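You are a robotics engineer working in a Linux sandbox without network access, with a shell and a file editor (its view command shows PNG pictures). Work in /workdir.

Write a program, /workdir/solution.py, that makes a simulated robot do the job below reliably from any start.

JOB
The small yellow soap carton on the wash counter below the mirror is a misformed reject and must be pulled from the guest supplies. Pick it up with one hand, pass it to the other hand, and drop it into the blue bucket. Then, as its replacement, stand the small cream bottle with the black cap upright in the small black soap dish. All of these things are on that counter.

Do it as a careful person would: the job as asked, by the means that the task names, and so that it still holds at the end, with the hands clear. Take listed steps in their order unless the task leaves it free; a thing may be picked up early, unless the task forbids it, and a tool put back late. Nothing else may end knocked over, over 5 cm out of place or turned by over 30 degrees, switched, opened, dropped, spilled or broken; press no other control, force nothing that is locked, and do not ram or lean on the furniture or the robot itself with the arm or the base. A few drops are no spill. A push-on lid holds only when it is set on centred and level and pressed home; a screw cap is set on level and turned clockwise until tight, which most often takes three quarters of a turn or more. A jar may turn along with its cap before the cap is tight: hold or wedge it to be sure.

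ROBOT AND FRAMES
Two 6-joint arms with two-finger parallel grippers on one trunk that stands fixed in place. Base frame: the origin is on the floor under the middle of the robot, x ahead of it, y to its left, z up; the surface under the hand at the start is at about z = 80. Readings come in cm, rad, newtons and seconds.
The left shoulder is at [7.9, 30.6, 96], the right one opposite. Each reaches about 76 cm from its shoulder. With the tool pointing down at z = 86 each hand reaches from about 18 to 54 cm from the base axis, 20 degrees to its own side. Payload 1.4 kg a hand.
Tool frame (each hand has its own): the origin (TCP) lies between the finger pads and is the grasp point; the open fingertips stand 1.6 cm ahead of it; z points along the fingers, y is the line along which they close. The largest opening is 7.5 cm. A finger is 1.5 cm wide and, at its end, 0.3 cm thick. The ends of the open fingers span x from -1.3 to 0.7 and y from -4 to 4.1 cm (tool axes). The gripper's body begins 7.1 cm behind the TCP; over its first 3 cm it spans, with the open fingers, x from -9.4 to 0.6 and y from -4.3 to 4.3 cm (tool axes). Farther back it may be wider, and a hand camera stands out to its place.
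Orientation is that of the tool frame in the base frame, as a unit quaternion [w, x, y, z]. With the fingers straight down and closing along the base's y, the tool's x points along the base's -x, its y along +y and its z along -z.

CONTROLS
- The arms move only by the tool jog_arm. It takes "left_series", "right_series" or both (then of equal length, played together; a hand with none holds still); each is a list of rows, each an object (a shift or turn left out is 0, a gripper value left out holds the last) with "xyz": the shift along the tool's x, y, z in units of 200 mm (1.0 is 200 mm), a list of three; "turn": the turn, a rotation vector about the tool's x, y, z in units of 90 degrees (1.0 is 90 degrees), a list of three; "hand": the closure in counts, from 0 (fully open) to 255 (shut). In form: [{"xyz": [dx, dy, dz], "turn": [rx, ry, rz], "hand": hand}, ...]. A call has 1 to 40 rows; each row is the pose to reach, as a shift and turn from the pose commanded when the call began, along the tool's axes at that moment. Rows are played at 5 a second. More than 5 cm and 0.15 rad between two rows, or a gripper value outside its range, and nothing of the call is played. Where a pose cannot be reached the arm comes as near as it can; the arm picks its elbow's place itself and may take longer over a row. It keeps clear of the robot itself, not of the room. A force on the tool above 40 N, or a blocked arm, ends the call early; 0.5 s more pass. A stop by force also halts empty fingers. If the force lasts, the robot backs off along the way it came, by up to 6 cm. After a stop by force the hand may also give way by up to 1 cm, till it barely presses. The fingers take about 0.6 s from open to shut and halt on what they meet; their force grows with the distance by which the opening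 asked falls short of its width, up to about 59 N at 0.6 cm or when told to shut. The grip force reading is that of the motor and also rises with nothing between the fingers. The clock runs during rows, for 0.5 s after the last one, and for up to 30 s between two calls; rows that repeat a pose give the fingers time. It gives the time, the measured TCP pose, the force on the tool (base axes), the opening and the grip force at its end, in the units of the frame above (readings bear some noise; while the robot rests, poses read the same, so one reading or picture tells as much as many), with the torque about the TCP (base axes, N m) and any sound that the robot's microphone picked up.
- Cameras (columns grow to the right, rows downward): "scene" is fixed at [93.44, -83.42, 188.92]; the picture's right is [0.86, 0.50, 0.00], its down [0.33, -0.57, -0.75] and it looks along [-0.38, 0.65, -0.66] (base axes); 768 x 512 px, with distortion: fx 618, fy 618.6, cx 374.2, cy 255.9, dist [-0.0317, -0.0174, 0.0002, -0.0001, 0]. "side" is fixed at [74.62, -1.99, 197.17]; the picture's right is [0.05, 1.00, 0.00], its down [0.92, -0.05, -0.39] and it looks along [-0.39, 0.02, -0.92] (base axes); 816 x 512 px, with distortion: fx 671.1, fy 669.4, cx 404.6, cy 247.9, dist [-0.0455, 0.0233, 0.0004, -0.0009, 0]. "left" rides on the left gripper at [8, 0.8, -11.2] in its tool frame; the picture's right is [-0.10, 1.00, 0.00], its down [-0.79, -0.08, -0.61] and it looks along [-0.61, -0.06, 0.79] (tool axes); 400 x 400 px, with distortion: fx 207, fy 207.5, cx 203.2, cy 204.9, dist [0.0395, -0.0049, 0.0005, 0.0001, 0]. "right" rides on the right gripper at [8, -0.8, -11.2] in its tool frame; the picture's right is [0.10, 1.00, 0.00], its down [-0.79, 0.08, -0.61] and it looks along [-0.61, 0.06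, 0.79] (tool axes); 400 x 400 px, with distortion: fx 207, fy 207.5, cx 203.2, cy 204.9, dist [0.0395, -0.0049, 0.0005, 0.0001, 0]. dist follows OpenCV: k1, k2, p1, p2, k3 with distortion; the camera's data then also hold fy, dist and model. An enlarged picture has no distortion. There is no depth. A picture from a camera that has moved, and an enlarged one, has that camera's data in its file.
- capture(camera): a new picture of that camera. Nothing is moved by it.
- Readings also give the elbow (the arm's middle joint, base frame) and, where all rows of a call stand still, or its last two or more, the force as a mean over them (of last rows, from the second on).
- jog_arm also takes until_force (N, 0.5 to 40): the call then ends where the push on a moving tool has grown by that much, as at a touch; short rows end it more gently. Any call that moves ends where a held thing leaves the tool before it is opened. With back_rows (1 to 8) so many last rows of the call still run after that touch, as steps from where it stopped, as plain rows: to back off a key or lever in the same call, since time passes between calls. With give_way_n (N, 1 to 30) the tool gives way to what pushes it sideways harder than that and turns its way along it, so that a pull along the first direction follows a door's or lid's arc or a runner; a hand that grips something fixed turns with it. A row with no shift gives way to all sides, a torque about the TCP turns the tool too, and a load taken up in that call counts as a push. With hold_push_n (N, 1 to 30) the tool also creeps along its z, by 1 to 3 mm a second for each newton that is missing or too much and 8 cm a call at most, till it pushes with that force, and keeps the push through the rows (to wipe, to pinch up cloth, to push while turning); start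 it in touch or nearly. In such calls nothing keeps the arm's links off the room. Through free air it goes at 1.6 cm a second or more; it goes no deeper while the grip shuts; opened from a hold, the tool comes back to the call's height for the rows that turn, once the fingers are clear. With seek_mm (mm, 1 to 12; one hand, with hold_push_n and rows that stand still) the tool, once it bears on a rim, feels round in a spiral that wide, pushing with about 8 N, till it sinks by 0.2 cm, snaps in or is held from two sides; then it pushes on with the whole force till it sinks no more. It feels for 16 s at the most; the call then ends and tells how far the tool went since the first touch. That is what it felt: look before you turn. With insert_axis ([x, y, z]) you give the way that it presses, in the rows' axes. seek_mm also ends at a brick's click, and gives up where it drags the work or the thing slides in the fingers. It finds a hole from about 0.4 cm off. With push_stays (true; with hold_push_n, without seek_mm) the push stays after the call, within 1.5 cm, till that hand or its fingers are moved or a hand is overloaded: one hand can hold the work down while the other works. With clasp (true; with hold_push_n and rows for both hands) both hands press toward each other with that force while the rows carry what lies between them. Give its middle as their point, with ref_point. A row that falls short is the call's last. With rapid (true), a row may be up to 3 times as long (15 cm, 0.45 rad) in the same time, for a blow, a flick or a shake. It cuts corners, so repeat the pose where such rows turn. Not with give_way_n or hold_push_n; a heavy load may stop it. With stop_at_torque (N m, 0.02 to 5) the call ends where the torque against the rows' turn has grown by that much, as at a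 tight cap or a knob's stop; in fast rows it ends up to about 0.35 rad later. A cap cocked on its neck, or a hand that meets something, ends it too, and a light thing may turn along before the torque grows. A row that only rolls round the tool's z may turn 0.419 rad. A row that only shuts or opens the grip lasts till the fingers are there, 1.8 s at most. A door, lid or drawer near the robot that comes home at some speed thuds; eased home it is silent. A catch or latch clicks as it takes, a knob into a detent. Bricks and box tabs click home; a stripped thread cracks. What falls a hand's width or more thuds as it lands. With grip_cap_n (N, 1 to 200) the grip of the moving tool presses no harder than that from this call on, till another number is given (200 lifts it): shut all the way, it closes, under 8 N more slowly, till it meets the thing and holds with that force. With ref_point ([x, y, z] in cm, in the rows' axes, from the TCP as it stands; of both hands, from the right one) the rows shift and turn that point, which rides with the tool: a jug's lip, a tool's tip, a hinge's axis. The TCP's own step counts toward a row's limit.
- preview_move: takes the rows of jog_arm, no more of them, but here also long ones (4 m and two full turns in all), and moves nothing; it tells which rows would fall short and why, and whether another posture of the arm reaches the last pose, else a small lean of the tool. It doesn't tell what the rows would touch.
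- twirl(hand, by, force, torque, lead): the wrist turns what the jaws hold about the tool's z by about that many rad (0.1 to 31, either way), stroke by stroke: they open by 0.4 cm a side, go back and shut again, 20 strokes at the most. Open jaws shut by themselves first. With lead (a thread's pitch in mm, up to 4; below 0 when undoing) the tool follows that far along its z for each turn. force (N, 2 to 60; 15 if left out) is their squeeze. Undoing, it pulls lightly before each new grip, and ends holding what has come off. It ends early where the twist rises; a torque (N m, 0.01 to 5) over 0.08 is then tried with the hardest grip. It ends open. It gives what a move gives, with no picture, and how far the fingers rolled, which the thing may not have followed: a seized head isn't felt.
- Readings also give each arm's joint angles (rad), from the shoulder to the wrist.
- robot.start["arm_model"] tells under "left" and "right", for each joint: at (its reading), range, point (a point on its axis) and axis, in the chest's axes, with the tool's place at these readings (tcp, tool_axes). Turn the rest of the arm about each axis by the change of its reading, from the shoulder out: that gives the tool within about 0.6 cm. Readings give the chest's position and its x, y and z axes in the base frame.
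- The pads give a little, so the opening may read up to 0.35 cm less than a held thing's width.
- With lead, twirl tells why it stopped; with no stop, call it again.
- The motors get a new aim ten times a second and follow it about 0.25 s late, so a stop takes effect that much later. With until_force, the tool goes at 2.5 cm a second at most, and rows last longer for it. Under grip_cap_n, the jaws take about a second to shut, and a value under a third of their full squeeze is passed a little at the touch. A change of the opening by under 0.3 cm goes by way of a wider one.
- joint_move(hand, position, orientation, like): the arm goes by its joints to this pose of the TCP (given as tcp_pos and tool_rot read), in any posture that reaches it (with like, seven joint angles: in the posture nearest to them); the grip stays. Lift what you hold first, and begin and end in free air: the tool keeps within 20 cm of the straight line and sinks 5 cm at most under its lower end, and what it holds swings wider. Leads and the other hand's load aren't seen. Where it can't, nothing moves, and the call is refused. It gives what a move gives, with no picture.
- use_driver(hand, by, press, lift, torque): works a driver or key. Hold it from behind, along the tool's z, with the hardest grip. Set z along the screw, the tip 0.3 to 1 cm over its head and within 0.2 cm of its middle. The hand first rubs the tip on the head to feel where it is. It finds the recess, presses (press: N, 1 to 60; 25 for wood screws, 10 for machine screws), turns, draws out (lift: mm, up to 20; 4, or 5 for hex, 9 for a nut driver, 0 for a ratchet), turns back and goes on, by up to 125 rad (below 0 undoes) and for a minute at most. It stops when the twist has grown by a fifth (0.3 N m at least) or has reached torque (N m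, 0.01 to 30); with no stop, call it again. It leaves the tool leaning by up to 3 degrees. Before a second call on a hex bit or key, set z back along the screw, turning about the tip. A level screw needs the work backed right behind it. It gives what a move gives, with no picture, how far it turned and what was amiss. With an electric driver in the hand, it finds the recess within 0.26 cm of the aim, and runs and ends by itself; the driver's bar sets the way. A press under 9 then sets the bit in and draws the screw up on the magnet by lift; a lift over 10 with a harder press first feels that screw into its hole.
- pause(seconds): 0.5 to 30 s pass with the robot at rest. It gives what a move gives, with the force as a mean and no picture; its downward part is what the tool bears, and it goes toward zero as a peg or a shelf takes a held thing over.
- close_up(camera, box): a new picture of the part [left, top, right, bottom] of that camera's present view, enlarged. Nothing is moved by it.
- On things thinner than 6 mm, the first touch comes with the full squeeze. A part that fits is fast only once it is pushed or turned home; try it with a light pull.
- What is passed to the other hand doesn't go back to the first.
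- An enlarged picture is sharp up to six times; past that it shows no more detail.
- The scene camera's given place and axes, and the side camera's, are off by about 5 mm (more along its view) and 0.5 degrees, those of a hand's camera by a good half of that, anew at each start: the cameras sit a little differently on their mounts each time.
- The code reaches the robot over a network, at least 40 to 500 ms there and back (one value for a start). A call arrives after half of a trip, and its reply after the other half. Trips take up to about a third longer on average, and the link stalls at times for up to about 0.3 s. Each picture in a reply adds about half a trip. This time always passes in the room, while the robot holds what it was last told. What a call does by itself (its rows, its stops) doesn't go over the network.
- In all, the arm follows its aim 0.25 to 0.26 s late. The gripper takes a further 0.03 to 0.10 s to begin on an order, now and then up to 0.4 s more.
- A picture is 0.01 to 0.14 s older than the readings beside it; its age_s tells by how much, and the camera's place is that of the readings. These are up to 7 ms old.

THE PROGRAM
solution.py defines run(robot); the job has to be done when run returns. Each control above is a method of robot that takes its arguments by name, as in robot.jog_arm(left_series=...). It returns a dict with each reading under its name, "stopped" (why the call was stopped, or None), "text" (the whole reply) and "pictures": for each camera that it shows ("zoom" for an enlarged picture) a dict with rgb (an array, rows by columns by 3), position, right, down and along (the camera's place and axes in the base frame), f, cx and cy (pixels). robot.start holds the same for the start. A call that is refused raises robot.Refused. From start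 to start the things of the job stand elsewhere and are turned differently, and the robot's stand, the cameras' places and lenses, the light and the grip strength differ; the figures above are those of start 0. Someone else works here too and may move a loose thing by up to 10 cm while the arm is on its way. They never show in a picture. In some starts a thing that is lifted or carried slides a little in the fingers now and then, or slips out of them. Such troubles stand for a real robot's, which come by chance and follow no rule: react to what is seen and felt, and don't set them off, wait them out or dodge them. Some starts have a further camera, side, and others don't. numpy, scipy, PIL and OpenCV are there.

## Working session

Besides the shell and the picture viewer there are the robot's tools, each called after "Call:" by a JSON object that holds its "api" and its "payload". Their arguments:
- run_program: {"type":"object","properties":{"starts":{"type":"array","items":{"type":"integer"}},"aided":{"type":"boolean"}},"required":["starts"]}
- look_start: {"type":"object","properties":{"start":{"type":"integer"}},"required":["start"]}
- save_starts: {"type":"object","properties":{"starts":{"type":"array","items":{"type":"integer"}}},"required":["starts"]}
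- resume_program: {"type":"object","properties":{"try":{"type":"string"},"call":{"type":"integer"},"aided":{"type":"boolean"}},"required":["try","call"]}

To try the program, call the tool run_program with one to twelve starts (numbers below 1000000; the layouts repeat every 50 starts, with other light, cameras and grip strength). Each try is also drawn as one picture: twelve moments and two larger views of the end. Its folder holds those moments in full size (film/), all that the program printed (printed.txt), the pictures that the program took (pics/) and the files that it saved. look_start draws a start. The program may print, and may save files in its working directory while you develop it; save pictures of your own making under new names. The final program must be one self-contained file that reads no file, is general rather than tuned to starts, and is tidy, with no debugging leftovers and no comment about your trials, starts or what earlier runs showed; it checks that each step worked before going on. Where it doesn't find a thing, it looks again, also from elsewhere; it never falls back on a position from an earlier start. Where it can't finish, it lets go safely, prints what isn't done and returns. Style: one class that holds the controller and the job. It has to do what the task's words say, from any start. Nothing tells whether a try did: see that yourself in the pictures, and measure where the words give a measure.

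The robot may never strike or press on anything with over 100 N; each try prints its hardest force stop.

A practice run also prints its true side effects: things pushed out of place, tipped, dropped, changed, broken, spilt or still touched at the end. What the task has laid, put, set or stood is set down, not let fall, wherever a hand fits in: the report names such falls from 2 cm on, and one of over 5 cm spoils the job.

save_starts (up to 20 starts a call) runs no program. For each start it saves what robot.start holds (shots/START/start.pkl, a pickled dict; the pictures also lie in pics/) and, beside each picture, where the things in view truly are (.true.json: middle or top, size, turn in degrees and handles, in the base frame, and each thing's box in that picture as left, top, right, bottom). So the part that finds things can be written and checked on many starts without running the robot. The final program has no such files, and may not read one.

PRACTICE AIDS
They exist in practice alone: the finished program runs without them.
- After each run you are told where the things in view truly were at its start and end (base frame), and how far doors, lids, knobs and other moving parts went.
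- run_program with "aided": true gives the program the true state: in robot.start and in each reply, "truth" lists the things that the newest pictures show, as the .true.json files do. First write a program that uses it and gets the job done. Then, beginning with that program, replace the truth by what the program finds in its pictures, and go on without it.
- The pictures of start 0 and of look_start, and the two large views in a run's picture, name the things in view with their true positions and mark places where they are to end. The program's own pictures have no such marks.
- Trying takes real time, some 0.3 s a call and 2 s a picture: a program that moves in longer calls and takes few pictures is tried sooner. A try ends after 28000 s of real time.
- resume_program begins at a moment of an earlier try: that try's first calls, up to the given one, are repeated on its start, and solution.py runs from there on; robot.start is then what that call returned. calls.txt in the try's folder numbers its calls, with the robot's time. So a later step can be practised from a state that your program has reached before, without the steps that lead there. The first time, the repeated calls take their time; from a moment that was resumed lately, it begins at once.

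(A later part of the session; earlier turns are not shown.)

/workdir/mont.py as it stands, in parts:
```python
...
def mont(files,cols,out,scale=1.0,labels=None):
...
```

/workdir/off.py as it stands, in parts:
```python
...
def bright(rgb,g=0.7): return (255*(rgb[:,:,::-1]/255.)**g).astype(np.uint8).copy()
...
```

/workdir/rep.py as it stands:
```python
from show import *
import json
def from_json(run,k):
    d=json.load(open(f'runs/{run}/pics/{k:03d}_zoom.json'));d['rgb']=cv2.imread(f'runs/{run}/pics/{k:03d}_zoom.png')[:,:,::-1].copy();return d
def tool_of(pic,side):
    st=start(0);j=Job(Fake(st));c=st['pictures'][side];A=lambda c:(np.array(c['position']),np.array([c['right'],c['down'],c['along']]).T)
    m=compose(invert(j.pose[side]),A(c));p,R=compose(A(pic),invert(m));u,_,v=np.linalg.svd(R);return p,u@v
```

View /workdir/v/m1.png

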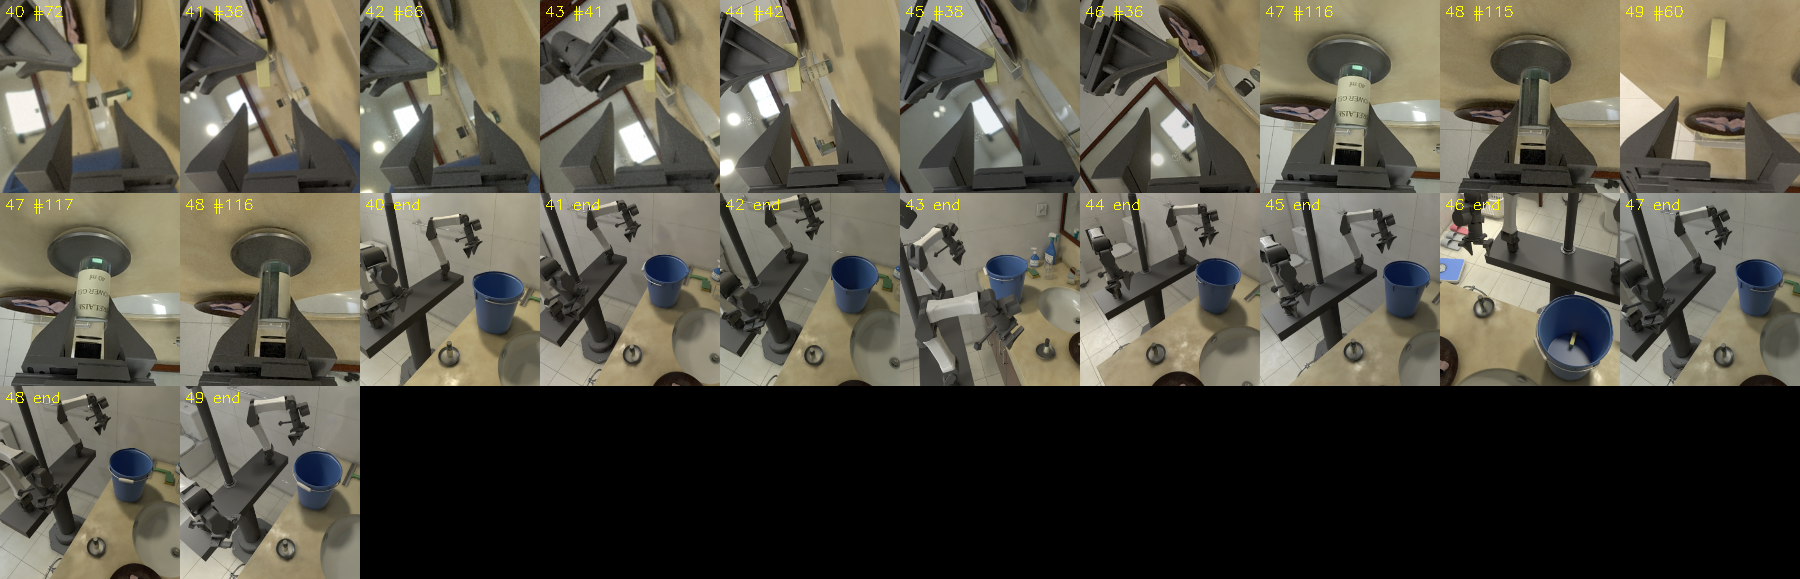

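```bash
cd /workdir && export OMP_NUM_THREADS=1 && cat > t_sheet2.py <<'E'
from rep import *
import glob
ims=[];lab=[]
for run,n in [a.split(':') for a in sys.argv[1:]]:
    H=[]
    for f in sorted(glob.glob(f'runs/{run}/pics/*_zoom.png')):
        k=int(f.split('/')[-1][:3]);d=from_json(run,k)
        if d['rgb'].shape[:2]==(400,400) and k>12: H.append((k,d))
    # up to the left hand's look at the carton that it holds: the next hand picture is over 20 calls later
    gaps=[b[0]-a[0] for a,b in zip(H,H[1:])];last=int(np.argmax(gaps))
    pick=H[:last+1];pick=[pick[i] for i in np.unique(np.linspace(0,len(pick)-1,int(n)).round().astype(int))]
    for k,d in pick: ims.append(cv2.resize(bright(d['rgb']),(170,170)));lab.append(f'{run[9:]} #{k}')
mont(ims,9,'v/m1.png',1,lab)
E
python t_sheet2.py 037_start47:9 037_start48:9 037_start49:18
```

```text
(no output)
```

View /workdir/v/m1.png

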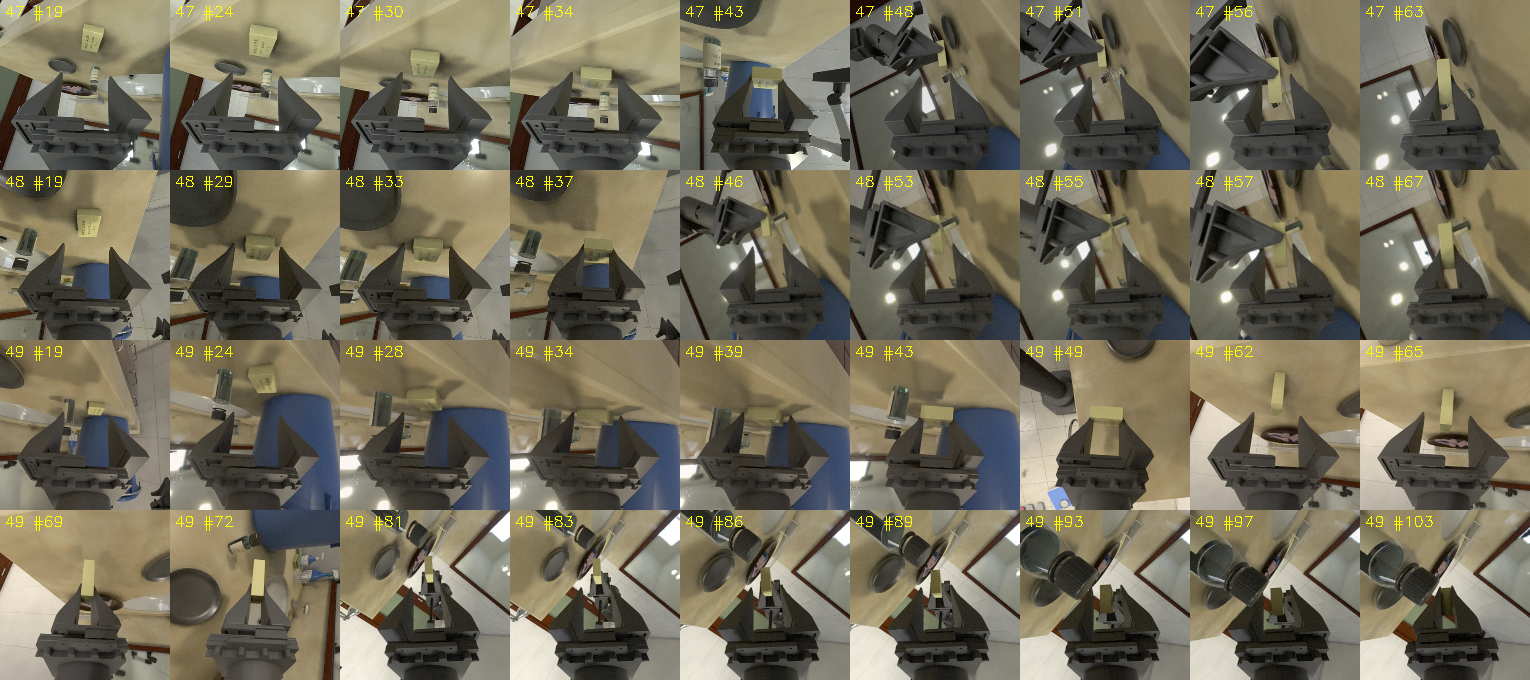

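Call:
{"api": "run_program", "payload": {"starts": [90,91,92,93,94,95,96,97,98,99,160,161]}}

```text
start 90: the program ran to its end; ended at 202 s after 99 calls; force stops 0; side effects: none; picture: runs/038_start90/film.png
truly, at the start (base frame, cm): soap box middle [47.5, -6.5, 80.8], turned -42.0 degrees; bucket middle [57.6, 14.5, 93.2], turned 91.0 degrees; shower gel bottle middle [55.1, -7.5, 84.5], turned 145.0 degrees; soap dish top [49.3, -20.3, 80.5], turned 94.0 degrees; soap dish middle [49.3, -20.3, 80.8], turned 94.0 degrees; towel ring middle [36.0, -45.0, 67.0], turned to 0.0 degrees (shut 0.0, open 100.0); bottle cap middle [55.1, -7.5, 88.6], turned 145.0 degrees
truly, at the end (base frame, cm): soap box middle [52.7, 18.6, 81.2], turned 13.0 degrees; bucket middle [57.6, 14.5, 93.2], turned 91.0 degrees; shower gel bottle middle [49.4, -20.4, 85.0], turned 144.0 degrees; soap dish top [49.3, -20.3, 80.5], turned 94.0 degrees; bottle cap middle [49.4, -20.4, 89.1], turned 144.0 degrees; soap dish middle [49.3, -20.3, 80.8], turned 94.0 degrees; towel ring middle [36.0, -45.0, 67.0], turned to 0.0 degrees (shut 0.0, open 100.0)
truly, parts that move: towel ring turns from 0 (shut) to 100 (open) degrees: 0 at the start, 0 to 0 on the way, 0 at the end; bucket handle turns from 93 (shut) to -93 (open) degrees: 93 at the start, 93 to 93 on the way, 93 at the end; right cupboard door turns from 0 (shut) to 100 (open) degrees: 0 at the start, 0 to 0 on the way, 0 at the end

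start 91: the program ran to its end; ended at 215 s after 96 calls; force stops 0; side effects: none; picture: runs/038_start91/film.png
truly, at the start (base frame, cm): soap box middle [58.0, -10.5, 80.8], turned -137.0 degrees; bucket middle [60.8, 16.4, 93.2], turned -83.0 degrees; shower gel bottle middle [69.9, -7.0, 84.5], turned -104.0 degrees; soap dish top [58.0, -30.7, 80.5], turned 67.0 degrees; soap dish middle [58.0, -30.7, 80.8], turned 67.0 degrees; bucket handle middle [47.6, 14.7, 103.8], turned to 93.0 degrees (shut 93.0, open -93.0); towel ring middle [41.0, -50.0, 67.0], turned to 0.0 degrees (shut 0.0, open 100.0); bottle cap middle [69.9, -7.0, 88.6], turned -104.0 degrees
truly, at the end (base frame, cm): soap box middle [56.2, 18.8, 83.4], turned -7.0 degrees; bucket middle [60.8, 16.4, 93.2], turned -83.0 degrees; shower gel bottle middle [58.2, -30.9, 85.0], turned -111.0 degrees; soap dish top [58.0, -30.7, 80.5], turned 67.0 degrees; bottle cap middle [58.2, -30.9, 89.1], turned -111.0 degrees; bucket handle middle [47.6, 14.7, 103.8], turned to 93.0 degrees (shut 93.0, open -93.0); soap dish middle [58.0, -30.7, 80.8], turned 67.0 degrees; towel ring middle [41.0, -50.0, 67.0], turned to 0.0 degrees (shut 0.0, open 100.0)
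truly, parts that move: bucket handle turns from 93 (shut) to -93 (open) degrees: 93 at the start, 93 to 93 on the way, 93 at the end; towel ring turns from 0 (shut) to 100 (open) degrees: 0 at the start, 0 to 0 on the way, 0 at the end; right cupboard door turns from 0 (shut) to 100 (open) degrees: 0 at the start, 0 to 0 on the way, 0 at the end; basin stopper slides from 0 (shut) to 13 (open) mm: 13 at the start, 13 to 13 on the way, 13 at the end

start 92: the program ran to its end; ended at 229 s after 98 calls; force stops 0; side effects: none; picture: runs/038_start92/film.png
truly, at the start (base frame, cm): soap box middle [55.1, -14.0, 80.8], turned -73.0 degrees; bucket middle [62.5, 16.1, 93.2], turned 178.0 degrees; shower gel bottle middle [58.6, -1.5, 84.5], turned -99.0 degrees; soap dish top [54.4, -26.7, 80.5], turned -156.0 degrees; soap dish middle [54.4, -26.7, 80.8], turned -156.0 degrees; towel ring middle [36.0, -50.0, 67.0], turned to 0.0 degrees (shut 0.0, open 100.0); bottle cap middle [58.6, -1.5, 88.6], turned -99.0 degrees; bucket handle middle [63.1, 29.4, 103.8], turned to 93.0 degrees (shut 93.0, open -93.0)
truly, at the end (base frame, cm): soap box middle [57.7, 18.7, 82.5], turned -34.0 degrees; bucket middle [62.5, 16.1, 93.2], turned 178.0 degrees; shower gel bottle middle [54.7, -27.6, 85.0], turned -99.0 degrees; soap dish top [54.4, -26.7, 80.5], turned -156.0 degrees; bottle cap middle [54.7, -27.6, 89.1], turned -99.0 degrees; soap dish middle [54.4, -26.7, 80.8], turned -156.0 degrees; bucket handle middle [63.1, 29.4, 103.8], turned to 93.0 degrees (shut 93.0, open -93.0); towel ring middle [36.0, -50.0, 67.0], turned to 0.0 degrees (shut 0.0, open 100.0)
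truly, parts that move: towel ring turns from 0 (shut) to 100 (open) degrees: 0 at the start, 0 to 0 on the way, 0 at the end; bucket handle turns from 93 (shut) to -93 (open) degrees: 93 at the start, 93 to 93 on the way, 93 at the end; right cupboard door turns from 0 (shut) to 100 (open) degrees: 0 at the start, 0 to 0 on the way, 0 at the end

start 93: the program ran to its end; ended at 204 s after 101 calls; force stops 0; side effects: none; picture: runs/038_start93/film.png
truly, at the start (base frame, cm): soap box middle [43.6, -17.2, 80.8], turned -132.0 degrees; bucket middle [53.3, 27.6, 93.2], turned -94.0 degrees; shower gel bottle middle [66.2, 4.7, 84.5], turned 56.0 degrees; soap dish top [58.2, -24.1, 80.5], turned 83.0 degrees; soap dish middle [58.2, -24.1, 80.8], turned 83.0 degrees; towel ring middle [36.0, -40.0, 67.0], turned to 0.0 degrees (shut 0.0, open 100.0); bucket handle middle [40.1, 28.5, 103.8], turned to 93.0 degrees (shut 93.0, open -93.0); bottle cap middle [66.2, 4.7, 88.6], turned 56.0 degrees; cleaning cloth middle [83.6, -34.5, 81.8], its own corners [[82.1, -26.4, 80.7], [83.5, -38.7, 81.4], [83.6, -33.8, 83.1], [83.0, -29.6, 80.9]], 35% lying open
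truly, at the end (base frame, cm): soap box middle [47.0, 27.0, 82.5], turned -2.0 degrees; bucket middle [53.3, 27.6, 93.2], turned -94.0 degrees; shower gel bottle middle [58.2, -24.3, 85.0], turned 55.0 degrees; soap dish top [58.2, -24.1, 80.5], turned 83.0 degrees; bucket handle middle [40.1, 28.5, 103.8], turned to 93.0 degrees (shut 93.0, open -93.0); bottle cap middle [58.2, -24.3, 89.1], turned 55.0 degrees; soap dish middle [58.2, -24.1, 80.8], turned 83.0 degrees; towel ring middle [36.0, -40.0, 67.0], turned to 0.0 degrees (shut 0.0, open 100.0)
truly, parts that move: towel ring turns from 0 (shut) to 100 (open) degrees: 0 at the start, 0 to 0 on the way, 0 at the end; bucket handle turns from 93 (shut) to -93 (open) degrees: 93 at the start, 93 to 93 on the way, 93 at the end; basin stopper slides from 0 (shut) to 13 (open) mm: 13 at the start, 13 to 13 on the way, 13 at the end

start 94: the program ran to its end; ended at 186 s after 98 calls; force stops 0; side effects: none; picture: runs/038_start94/film.png
truly, at the start (base frame, cm): soap box middle [46.9, -0.3, 80.8], turned 52.0 degrees; bucket middle [53.3, 20.5, 93.2], turned -92.0 degrees; shower gel bottle middle [62.5, -12.2, 84.5], turned -83.0 degrees; soap dish top [56.9, -32.2, 80.5], turned -78.0 degrees; soap dish middle [56.9, -32.2, 80.8], turned -78.0 degrees; bucket handle middle [40.0, 21.0, 103.8], turned to 93.0 degrees (shut 93.0, open -93.0); towel ring middle [36.0, -45.0, 67.0], turned to 0.0 degrees (shut 0.0, open 100.0); bottle cap middle [62.5, -12.2, 88.6], turned -83.0 degrees; squeegee middle [75.3, 51.8, 81.2], turned 90.0 degrees; top drawer middle [63.2, 45.2, 58.0], slid to 0.0 (shut 0.0, open 38.0)
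truly, at the end (base frame, cm): soap box middle [50.0, 14.9, 81.2], turned -53.0 degrees; bucket middle [53.3, 20.5, 93.2], turned -92.0 degrees; shower gel bottle middle [57.0, -32.5, 85.0], turned -88.0 degrees; soap dish top [56.9, -32.2, 80.5], turned -78.0 degrees; bucket handle middle [40.0, 21.0, 103.8], turned to 93.0 degrees (shut 93.0, open -93.0); bottle cap middle [57.0, -32.5, 89.1], turned -88.0 degrees; soap dish middle [56.9, -32.2, 80.8], turned -78.0 degrees; towel ring middle [36.0, -45.0, 67.0], turned to 0.0 degrees (shut 0.0, open 100.0)
truly, parts that move: bucket handle turns from 93 (shut) to -93 (open) degrees: 93 at the start, 93 to 93 on the way, 93 at the end; towel ring turns from 0 (shut) to 100 (open) degrees: 0 at the start, 0 to 0 on the way, 0 at the end; top drawer slides from 0 (shut) to 380 (open) mm: 0 at the start, 0 to 0 on the way, 0 at the end; basin stopper slides from 0 (shut) to 13 (open) mm: 13 at the start, 13 to 13 on the way, 13 at the end

start 95: the program ran to its end; ended at 222 s after 91 calls; force stops 0; side effects: none; picture: runs/038_start95/film.png
truly, at the start (base frame, cm): soap box middle [55.4, -6.1, 80.8], turned 94.0 degrees; bucket middle [52.1, 26.0, 93.2], turned -179.0 degrees; shower gel bottle middle [59.5, 7.4, 84.5], turned -164.0 degrees; soap dish top [51.8, -19.6, 80.5], turned 57.0 degrees; soap dish middle [51.8, -19.6, 80.8], turned 57.0 degrees; towel ring middle [36.0, -40.0, 67.0], turned to 0.0 degrees (shut 0.0, open 100.0); bucket handle middle [51.8, 39.3, 103.8], turned to 93.0 degrees (shut 93.0, open -93.0); bottle cap middle [59.5, 7.4, 88.6], turned -164.0 degrees; cleaning cloth middle [83.6, -34.5, 81.8], its own corners [[82.1, -26.4, 80.7],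 [83.5, -38.7, 81.4], [83.6, -33.8, 83.1], [83.0, -29.6, 80.9]], 35% lying open
truly, at the end (base frame, cm): soap box middle [47.1, 30.5, 81.2], turned -147.0 degrees; bucket middle [52.1, 26.0, 93.2], turned -179.0 degrees; shower gel bottle middle [51.7, -20.4, 85.0], turned -161.0 degrees; soap dish top [51.8, -19.6, 80.5], turned 57.0 degrees; bucket handle middle [51.8, 39.3, 103.8], turned to 93.0 degrees (shut 93.0, open -93.0); bottle cap middle [51.7, -20.4, 89.1], turned -161.0 degrees; soap dish middle [51.8, -19.6, 80.8], turned 57.0 degrees; towel ring middle [36.0, -40.0, 67.0], turned to 0.0 degrees (shut 0.0, open 100.0)
truly, parts that move: towel ring turns from 0 (shut) to 100 (open) degrees: 0 at the start, 0 to 0 on the way, 0 at the end; bucket handle turns from 93 (shut) to -93 (open) degrees: 93 at the start, 93 to 93 on the way, 93 at the end; right cupboard door turns from 0 (shut) to 100 (open) degrees: 0 at the start, 0 to 0 on the way, 0 at the end; basin stopper slides from 0 (shut) to 13 (open) mm: 13 at the start, 13 to 13 on the way, 13 at the end

start 96: the program ran to its end; ended at 192 s after 92 calls; force stops 0; side effects: none; picture: runs/038_start96/film.png
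truly, at the start (base frame, cm): soap box middle [40.1, -10.3, 80.8], turned 105.0 degrees; bucket middle [50.8, 18.3, 93.2], turned 48.0 degrees; shower gel bottle middle [52.4, -11.5, 84.5], turned -88.0 degrees; soap dish top [42.9, -29.8, 80.5], turned 68.0 degrees; soap dish middle [42.9, -29.8, 80.8], turned 68.0 degrees; bottle cap middle [52.4, -11.5, 88.6], turned -88.0 degrees; towel ring middle [31.0, -45.0, 67.0], turned to 0.0 degrees (shut 0.0, open 100.0); squeegee middle [70.3, 51.8, 81.2], turned 90.0 degrees; top drawer middle [58.2, 45.2, 58.0], slid to 0.0 (shut 0.0, open 38.0); cleaning cloth middle [78.6, -39.5, 81.8], its own corners [[77.1, -31.4, 80.7], [78.5, -43.7, 81.4], [78.6, -38.8, 83.1], [78.0, -34.6, 80.9]], 35% lying open; round tray middle [79.2, -39.5, 81.5], turned -90.0 degrees; bucket handle middle [60.7, 9.5, 103.8], turned to 93.0 degrees (shut 93.0, open -93.0); sponge middle [79.0, 44.0, 81.6]
truly, at the end (base frame, cm): soap box middle [52.8, 18.0, 82.5], turned 0.0 degrees; bucket middle [50.8, 18.3, 93.2], turned 48.0 degrees; shower gel bottle middle [42.9, -30.0, 85.0], turned -88.0 degrees; soap dish top [42.9, -29.8, 80.5], turned 68.0 degrees; bottle cap middle [42.9, -30.0, 89.1], turned -88.0 degrees; soap dish middle [42.9, -29.8, 80.8], turned 68.0 degrees; towel ring middle [31.0, -45.0, 67.0], turned to 0.0 degrees (shut 0.0, open 100.0)
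truly, parts that move: towel ring turns from 0 (shut) to 100 (open) degrees: 0 at the start, 0 to 0 on the way, 0 at the end; top drawer slides from 0 (shut) to 380 (open) mm: 0 at the start, 0 to 0 on the way, 0 at the end; bucket handle turns from 93 (shut) to -93 (open) degrees: 93 at the start, 93 to 93 on the way, 93 at the end; right cupboard door turns from 0 (shut) to 100 (open) degrees: 0 at the start, 0 to 0 on the way, 0 at the end

start 97: the program ran to its end; ended at 242 s after 105 calls; force stops 0; side effects: none; picture: runs/038_start97/film.png
truly, at the start (base frame, cm): soap box middle [48.1, -3.7, 80.8], turned 146.0 degrees; bucket middle [59.2, 22.2, 93.2], turned 91.0 degrees; shower gel bottle middle [61.6, -8.0, 84.5], turned -101.0 degrees; soap dish top [56.5, -20.0, 80.5], turned 178.0 degrees; soap dish middle [56.5, -20.0, 80.8], turned 178.0 degrees; towel ring middle [36.0, -40.0, 67.0], turned to 0.0 degrees (shut 0.0, open 100.0); bottle cap middle [61.6, -8.0, 88.6], turned -101.0 degrees; cleaning cloth middle [83.6, -34.5, 81.8], its own corners [[82.1, -26.4, 80.7], [83.5, -38.7, 81.4], [83.6, -33.8, 83.1], [83.0, -29.6, 80.9]], 35% lying open
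truly, at the end (base frame, cm): soap box middle [54.1, 23.0, 83.4], turned 116.0 degrees; bucket middle [59.2, 22.2, 93.2], turned 91.0 degrees; shower gel bottle middle [56.6, -19.6, 85.0], turned -106.0 degrees; soap dish top [56.5, -20.0, 80.5], turned 178.0 degrees; bottle cap middle [56.6, -19.6, 89.1], turned -106.0 degrees; soap dish middle [56.5, -20.0, 80.8], turned 178.0 degrees; towel ring middle [36.0, -40.0, 67.0], turned to 0.0 degrees (shut 0.0, open 100.0)
truly, parts that move: towel ring turns from 0 (shut) to 100 (open) degrees: 0 at the start, 0 to 0 on the way, 0 at the end; bucket handle turns from 93 (shut) to -93 (open) degrees: 93 at the start, 93 to 93 on the way, 93 at the end; right cupboard door turns from 0 (shut) to 100 (open) degrees: 0 at the start, 0 to 0 on the way, 0 at the end; basin stopper slides from 0 (shut) to 13 (open) mm: 13 at the start, 13 to 13 on the way, 13 at the end

start 98: the program ran to its end; ended at 269 s after 133 calls; force stops 0; side effects: none; picture: runs/038_start98/film.png
truly, at the start (base frame, cm): soap box middle [51.7, -18.2, 80.8], turned -109.0 degrees; bucket middle [57.9, 15.3, 93.2], turned 9.0 degrees; shower gel bottle middle [65.5, -19.2, 84.5], turned 125.0 degrees; soap dish top [55.6, -30.9, 80.5], turned -147.0 degrees; soap dish middle [55.6, -30.9, 80.8], turned -147.0 degrees; bottle cap middle [65.5, -19.2, 88.6], turned 125.0 degrees; towel ring middle [36.0, -50.0, 67.0], turned to 0.0 degrees (shut 0.0, open 100.0); bucket handle middle [60.0, 2.2, 103.8], turned to 93.0 degrees (shut 93.0, open -93.0)
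truly, at the end (base frame, cm): soap box middle [56.5, 21.3, 81.2], turned -114.0 degrees; bucket middle [57.9, 15.3, 93.2], turned 9.0 degrees; shower gel bottle middle [55.7, -30.8, 85.0], turned 134.0 degrees; soap dish top [55.6, -30.9, 80.5], turned -147.0 degrees; bottle cap middle [55.7, -30.8, 89.1], turned 134.0 degrees; soap dish middle [55.6, -30.9, 80.8], turned -147.0 degrees; towel ring middle [36.0, -50.0, 67.0], turned to 0.0 degrees (shut 0.0, open 100.0); bucket handle middle [60.0, 2.2, 103.8], turned to 93.0 degrees (shut 93.0, open -93.0)
truly, parts that move: towel ring turns from 0 (shut) to 100 (open) degrees: 0 at the start, 0 to 0 on the way, 0 at the end; bucket handle turns from 93 (shut) to -93 (open) degrees: 93 at the start, 93 to 93 on the way, 93 at the end; basin stopper slides from 0 (shut) to 13 (open) mm: 13 at the start, 13 to 13 on the way, 13 at the end; right cupboard door turns from 0 (shut) to 100 (open) degrees: 0 at the start, 0 to 0 on the way, 0 at the end
Setback: the right hand does not see the carton where it was

start 99: the program ran to its end; ended at 248 s after 105 calls; force stops 0; side effects: none; picture: runs/038_start99/film.png
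truly, at the start (base frame, cm): soap box middle [38.8, -1.5, 80.8], turned 53.0 degrees; bucket middle [47.9, 24.4, 93.2], turned -6.0 degrees; shower gel bottle middle [47.4, 0.5, 84.5], turned 87.0 degrees; soap dish top [50.0, -14.8, 80.5], turned 161.0 degrees; soap dish middle [50.0, -14.8, 80.8], turned 161.0 degrees; towel ring middle [31.0, -40.0, 67.0], turned to 0.0 degrees (shut 0.0, open 100.0); bottle cap middle [47.4, 0.5, 88.6], turned 87.0 degrees; cleaning cloth middle [78.6, -34.5, 81.8], its own corners [[77.1, -26.4, 80.7], [78.5, -38.7, 81.4], [78.6, -33.8, 83.1], [78.0, -29.6, 80.9]], 35% lying open; round tray middle [79.2, -34.5, 81.5], turned -90.0 degrees; bucket handle middle [46.6, 11.2, 103.8], turned to 93.0 degrees (shut 93.0, open -93.0)
truly, at the end (base frame, cm): soap box middle [54.8, 23.0, 83.4], turned 68.0 degrees; bucket middle [47.9, 24.4, 93.2], turned -6.0 degrees; shower gel bottle middle [49.7, -14.7, 85.0], turned 87.0 degrees; soap dish top [50.0, -14.8, 80.5], turned 161.0 degrees; bottle cap middle [49.7, -14.7, 89.1], turned 87.0 degrees; soap dish middle [50.0, -14.8, 80.8], turned 161.0 degrees; bucket handle middle [46.6, 11.2, 103.8], turned to 93.0 degrees (shut 93.0, open -93.0); towel ring middle [31.0, -40.0, 67.0], turned to 0.0 degrees (shut 0.0, open 100.0)
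truly, parts that move: towel ring turns from 0 (shut) to 100 (open) degrees: 0 at the start, 0 to 0 on the way, 0 at the end; bucket handle turns from 93 (shut) to -93 (open) degrees: 93 at the start, 93 to 93 on the way, 93 at the end; right cupboard door turns from 0 (shut) to 100 (open) degrees: 0 at the start, 0 to 0 on the way, 0 at the end

start 160: the program ran to its end; ended at 194 s after 86 calls; force stops 0; side effects: none; picture: runs/038_start160/film.png
truly, at the start (base frame, cm): soap box middle [49.7, -23.2, 80.8], turned -88.0 degrees; bucket middle [60.0, 12.9, 93.2], turned -1.0 degrees; shower gel bottle middle [68.9, -7.6, 84.5], turned 77.0 degrees; soap dish top [64.0, -35.3, 80.5], turned 178.0 degrees; soap dish middle [64.0, -35.3, 80.8], turned 178.0 degrees; towel ring middle [41.0, -50.0, 67.0], turned to 0.0 degrees (shut 0.0, open 100.0); bottle cap middle [68.9, -7.6, 88.6], turned 77.0 degrees; bucket handle middle [59.8, -0.4, 103.8], turned to 93.0 degrees (shut 93.0, open -93.0); squeegee middle [80.3, 46.8, 81.2], turned 90.0 degrees; top drawer middle [68.2, 40.2, 58.0], slid to 0.0 (shut 0.0, open 38.0)
truly, at the end (base frame, cm): soap box middle [56.2, 16.4, 83.4], turned 58.0 degrees; bucket middle [60.0, 12.9, 93.2], turned -1.0 degrees; shower gel bottle middle [64.1, -35.7, 85.0], turned 79.0 degrees; soap dish top [64.0, -35.3, 80.5], turned 178.0 degrees; bottle cap middle [64.1, -35.7, 89.1], turned 79.0 degrees; soap dish middle [64.0, -35.3, 80.8], turned 178.0 degrees; bucket handle middle [59.8, -0.4, 103.8], turned to 93.0 degrees (shut 93.0, open -93.0); towel ring middle [41.0, -50.0, 67.0], turned to 0.0 degrees (shut 0.0, open 100.0)
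truly, parts that move: towel ring turns from 0 (shut) to 100 (open) degrees: 0 at the start, 0 to 0 on the way, 0 at the end; bucket handle turns from 93 (shut) to -93 (open) degrees: 93 at the start, 93 to 93 on the way, 93 at the end; top drawer slides from 0 (shut) to 380 (open) mm: 0 at the start, 0 to 0 on the way, 0 at the end; right cupboard door turns from 0 (shut) to 100 (open) degrees: 0 at the start, 0 to 0 on the way, 0 at the end; basin stopper slides from 0 (shut) to 13 (open) mm: 13 at the start, 13 to 13 on the way, 13 at the end

start 161: the program ran to its end; ended at 192 s after 99 calls; force stops 0; side effects: none; picture: runs/038_start161/film.png
truly, at the start (base frame, cm): soap box middle [50.3, -12.9, 80.8], turned 159.0 degrees; bucket middle [55.4, 13.2, 93.2], turned 107.0 degrees; shower gel bottle middle [63.8, -7.7, 84.5], turned 177.0 degrees; soap dish top [62.4, -18.2, 80.5], turned -156.0 degrees; soap dish middle [62.4, -18.2, 80.8], turned -156.0 degrees; towel ring middle [36.0, -50.0, 67.0], turned to 0.0 degrees (shut 0.0, open 100.0); bottle cap middle [63.8, -7.7, 88.6], turned 177.0 degrees; bucket handle middle [68.1, 17.1, 103.8], turned to 93.0 degrees (shut 93.0, open -93.0)
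truly, at the end (base frame, cm): soap box middle [50.0, 10.2, 81.2], turned 79.0 degrees; bucket middle [55.4, 13.2, 93.2], turned 107.0 degrees; shower gel bottle middle [62.4, -18.5, 85.0], turned 176.0 degrees; soap dish top [62.4, -18.2, 80.5], turned -156.0 degrees; bottle cap middle [62.4, -18.5, 89.1], turned 176.0 degrees; soap dish middle [62.4, -18.2, 80.8], turned -156.0 degrees; towel ring middle [36.0, -50.0, 67.0], turned to 0.0 degrees (shut 0.0, open 100.0)
truly, parts that move: towel ring turns from 0 (shut) to 100 (open) degrees: 0 at the start, 0 to 0 on the way, 0 at the end; bucket handle turns from 93 (shut) to -93 (open) degrees: 93 at the start, 93 to 93 on the way, 93 at the end; right cupboard door turns from 0 (shut) to 100 (open) degrees: 0 at the start, 0 to 0 on the way, 0 at the end; basin stopper slides from 0 (shut) to 13 (open) mm: 13 at the start, 13 to 13 on the way, 13 at the end
```

```bash
cd /workdir; cmp core.py solution.py && echo same
```

```text
same
```

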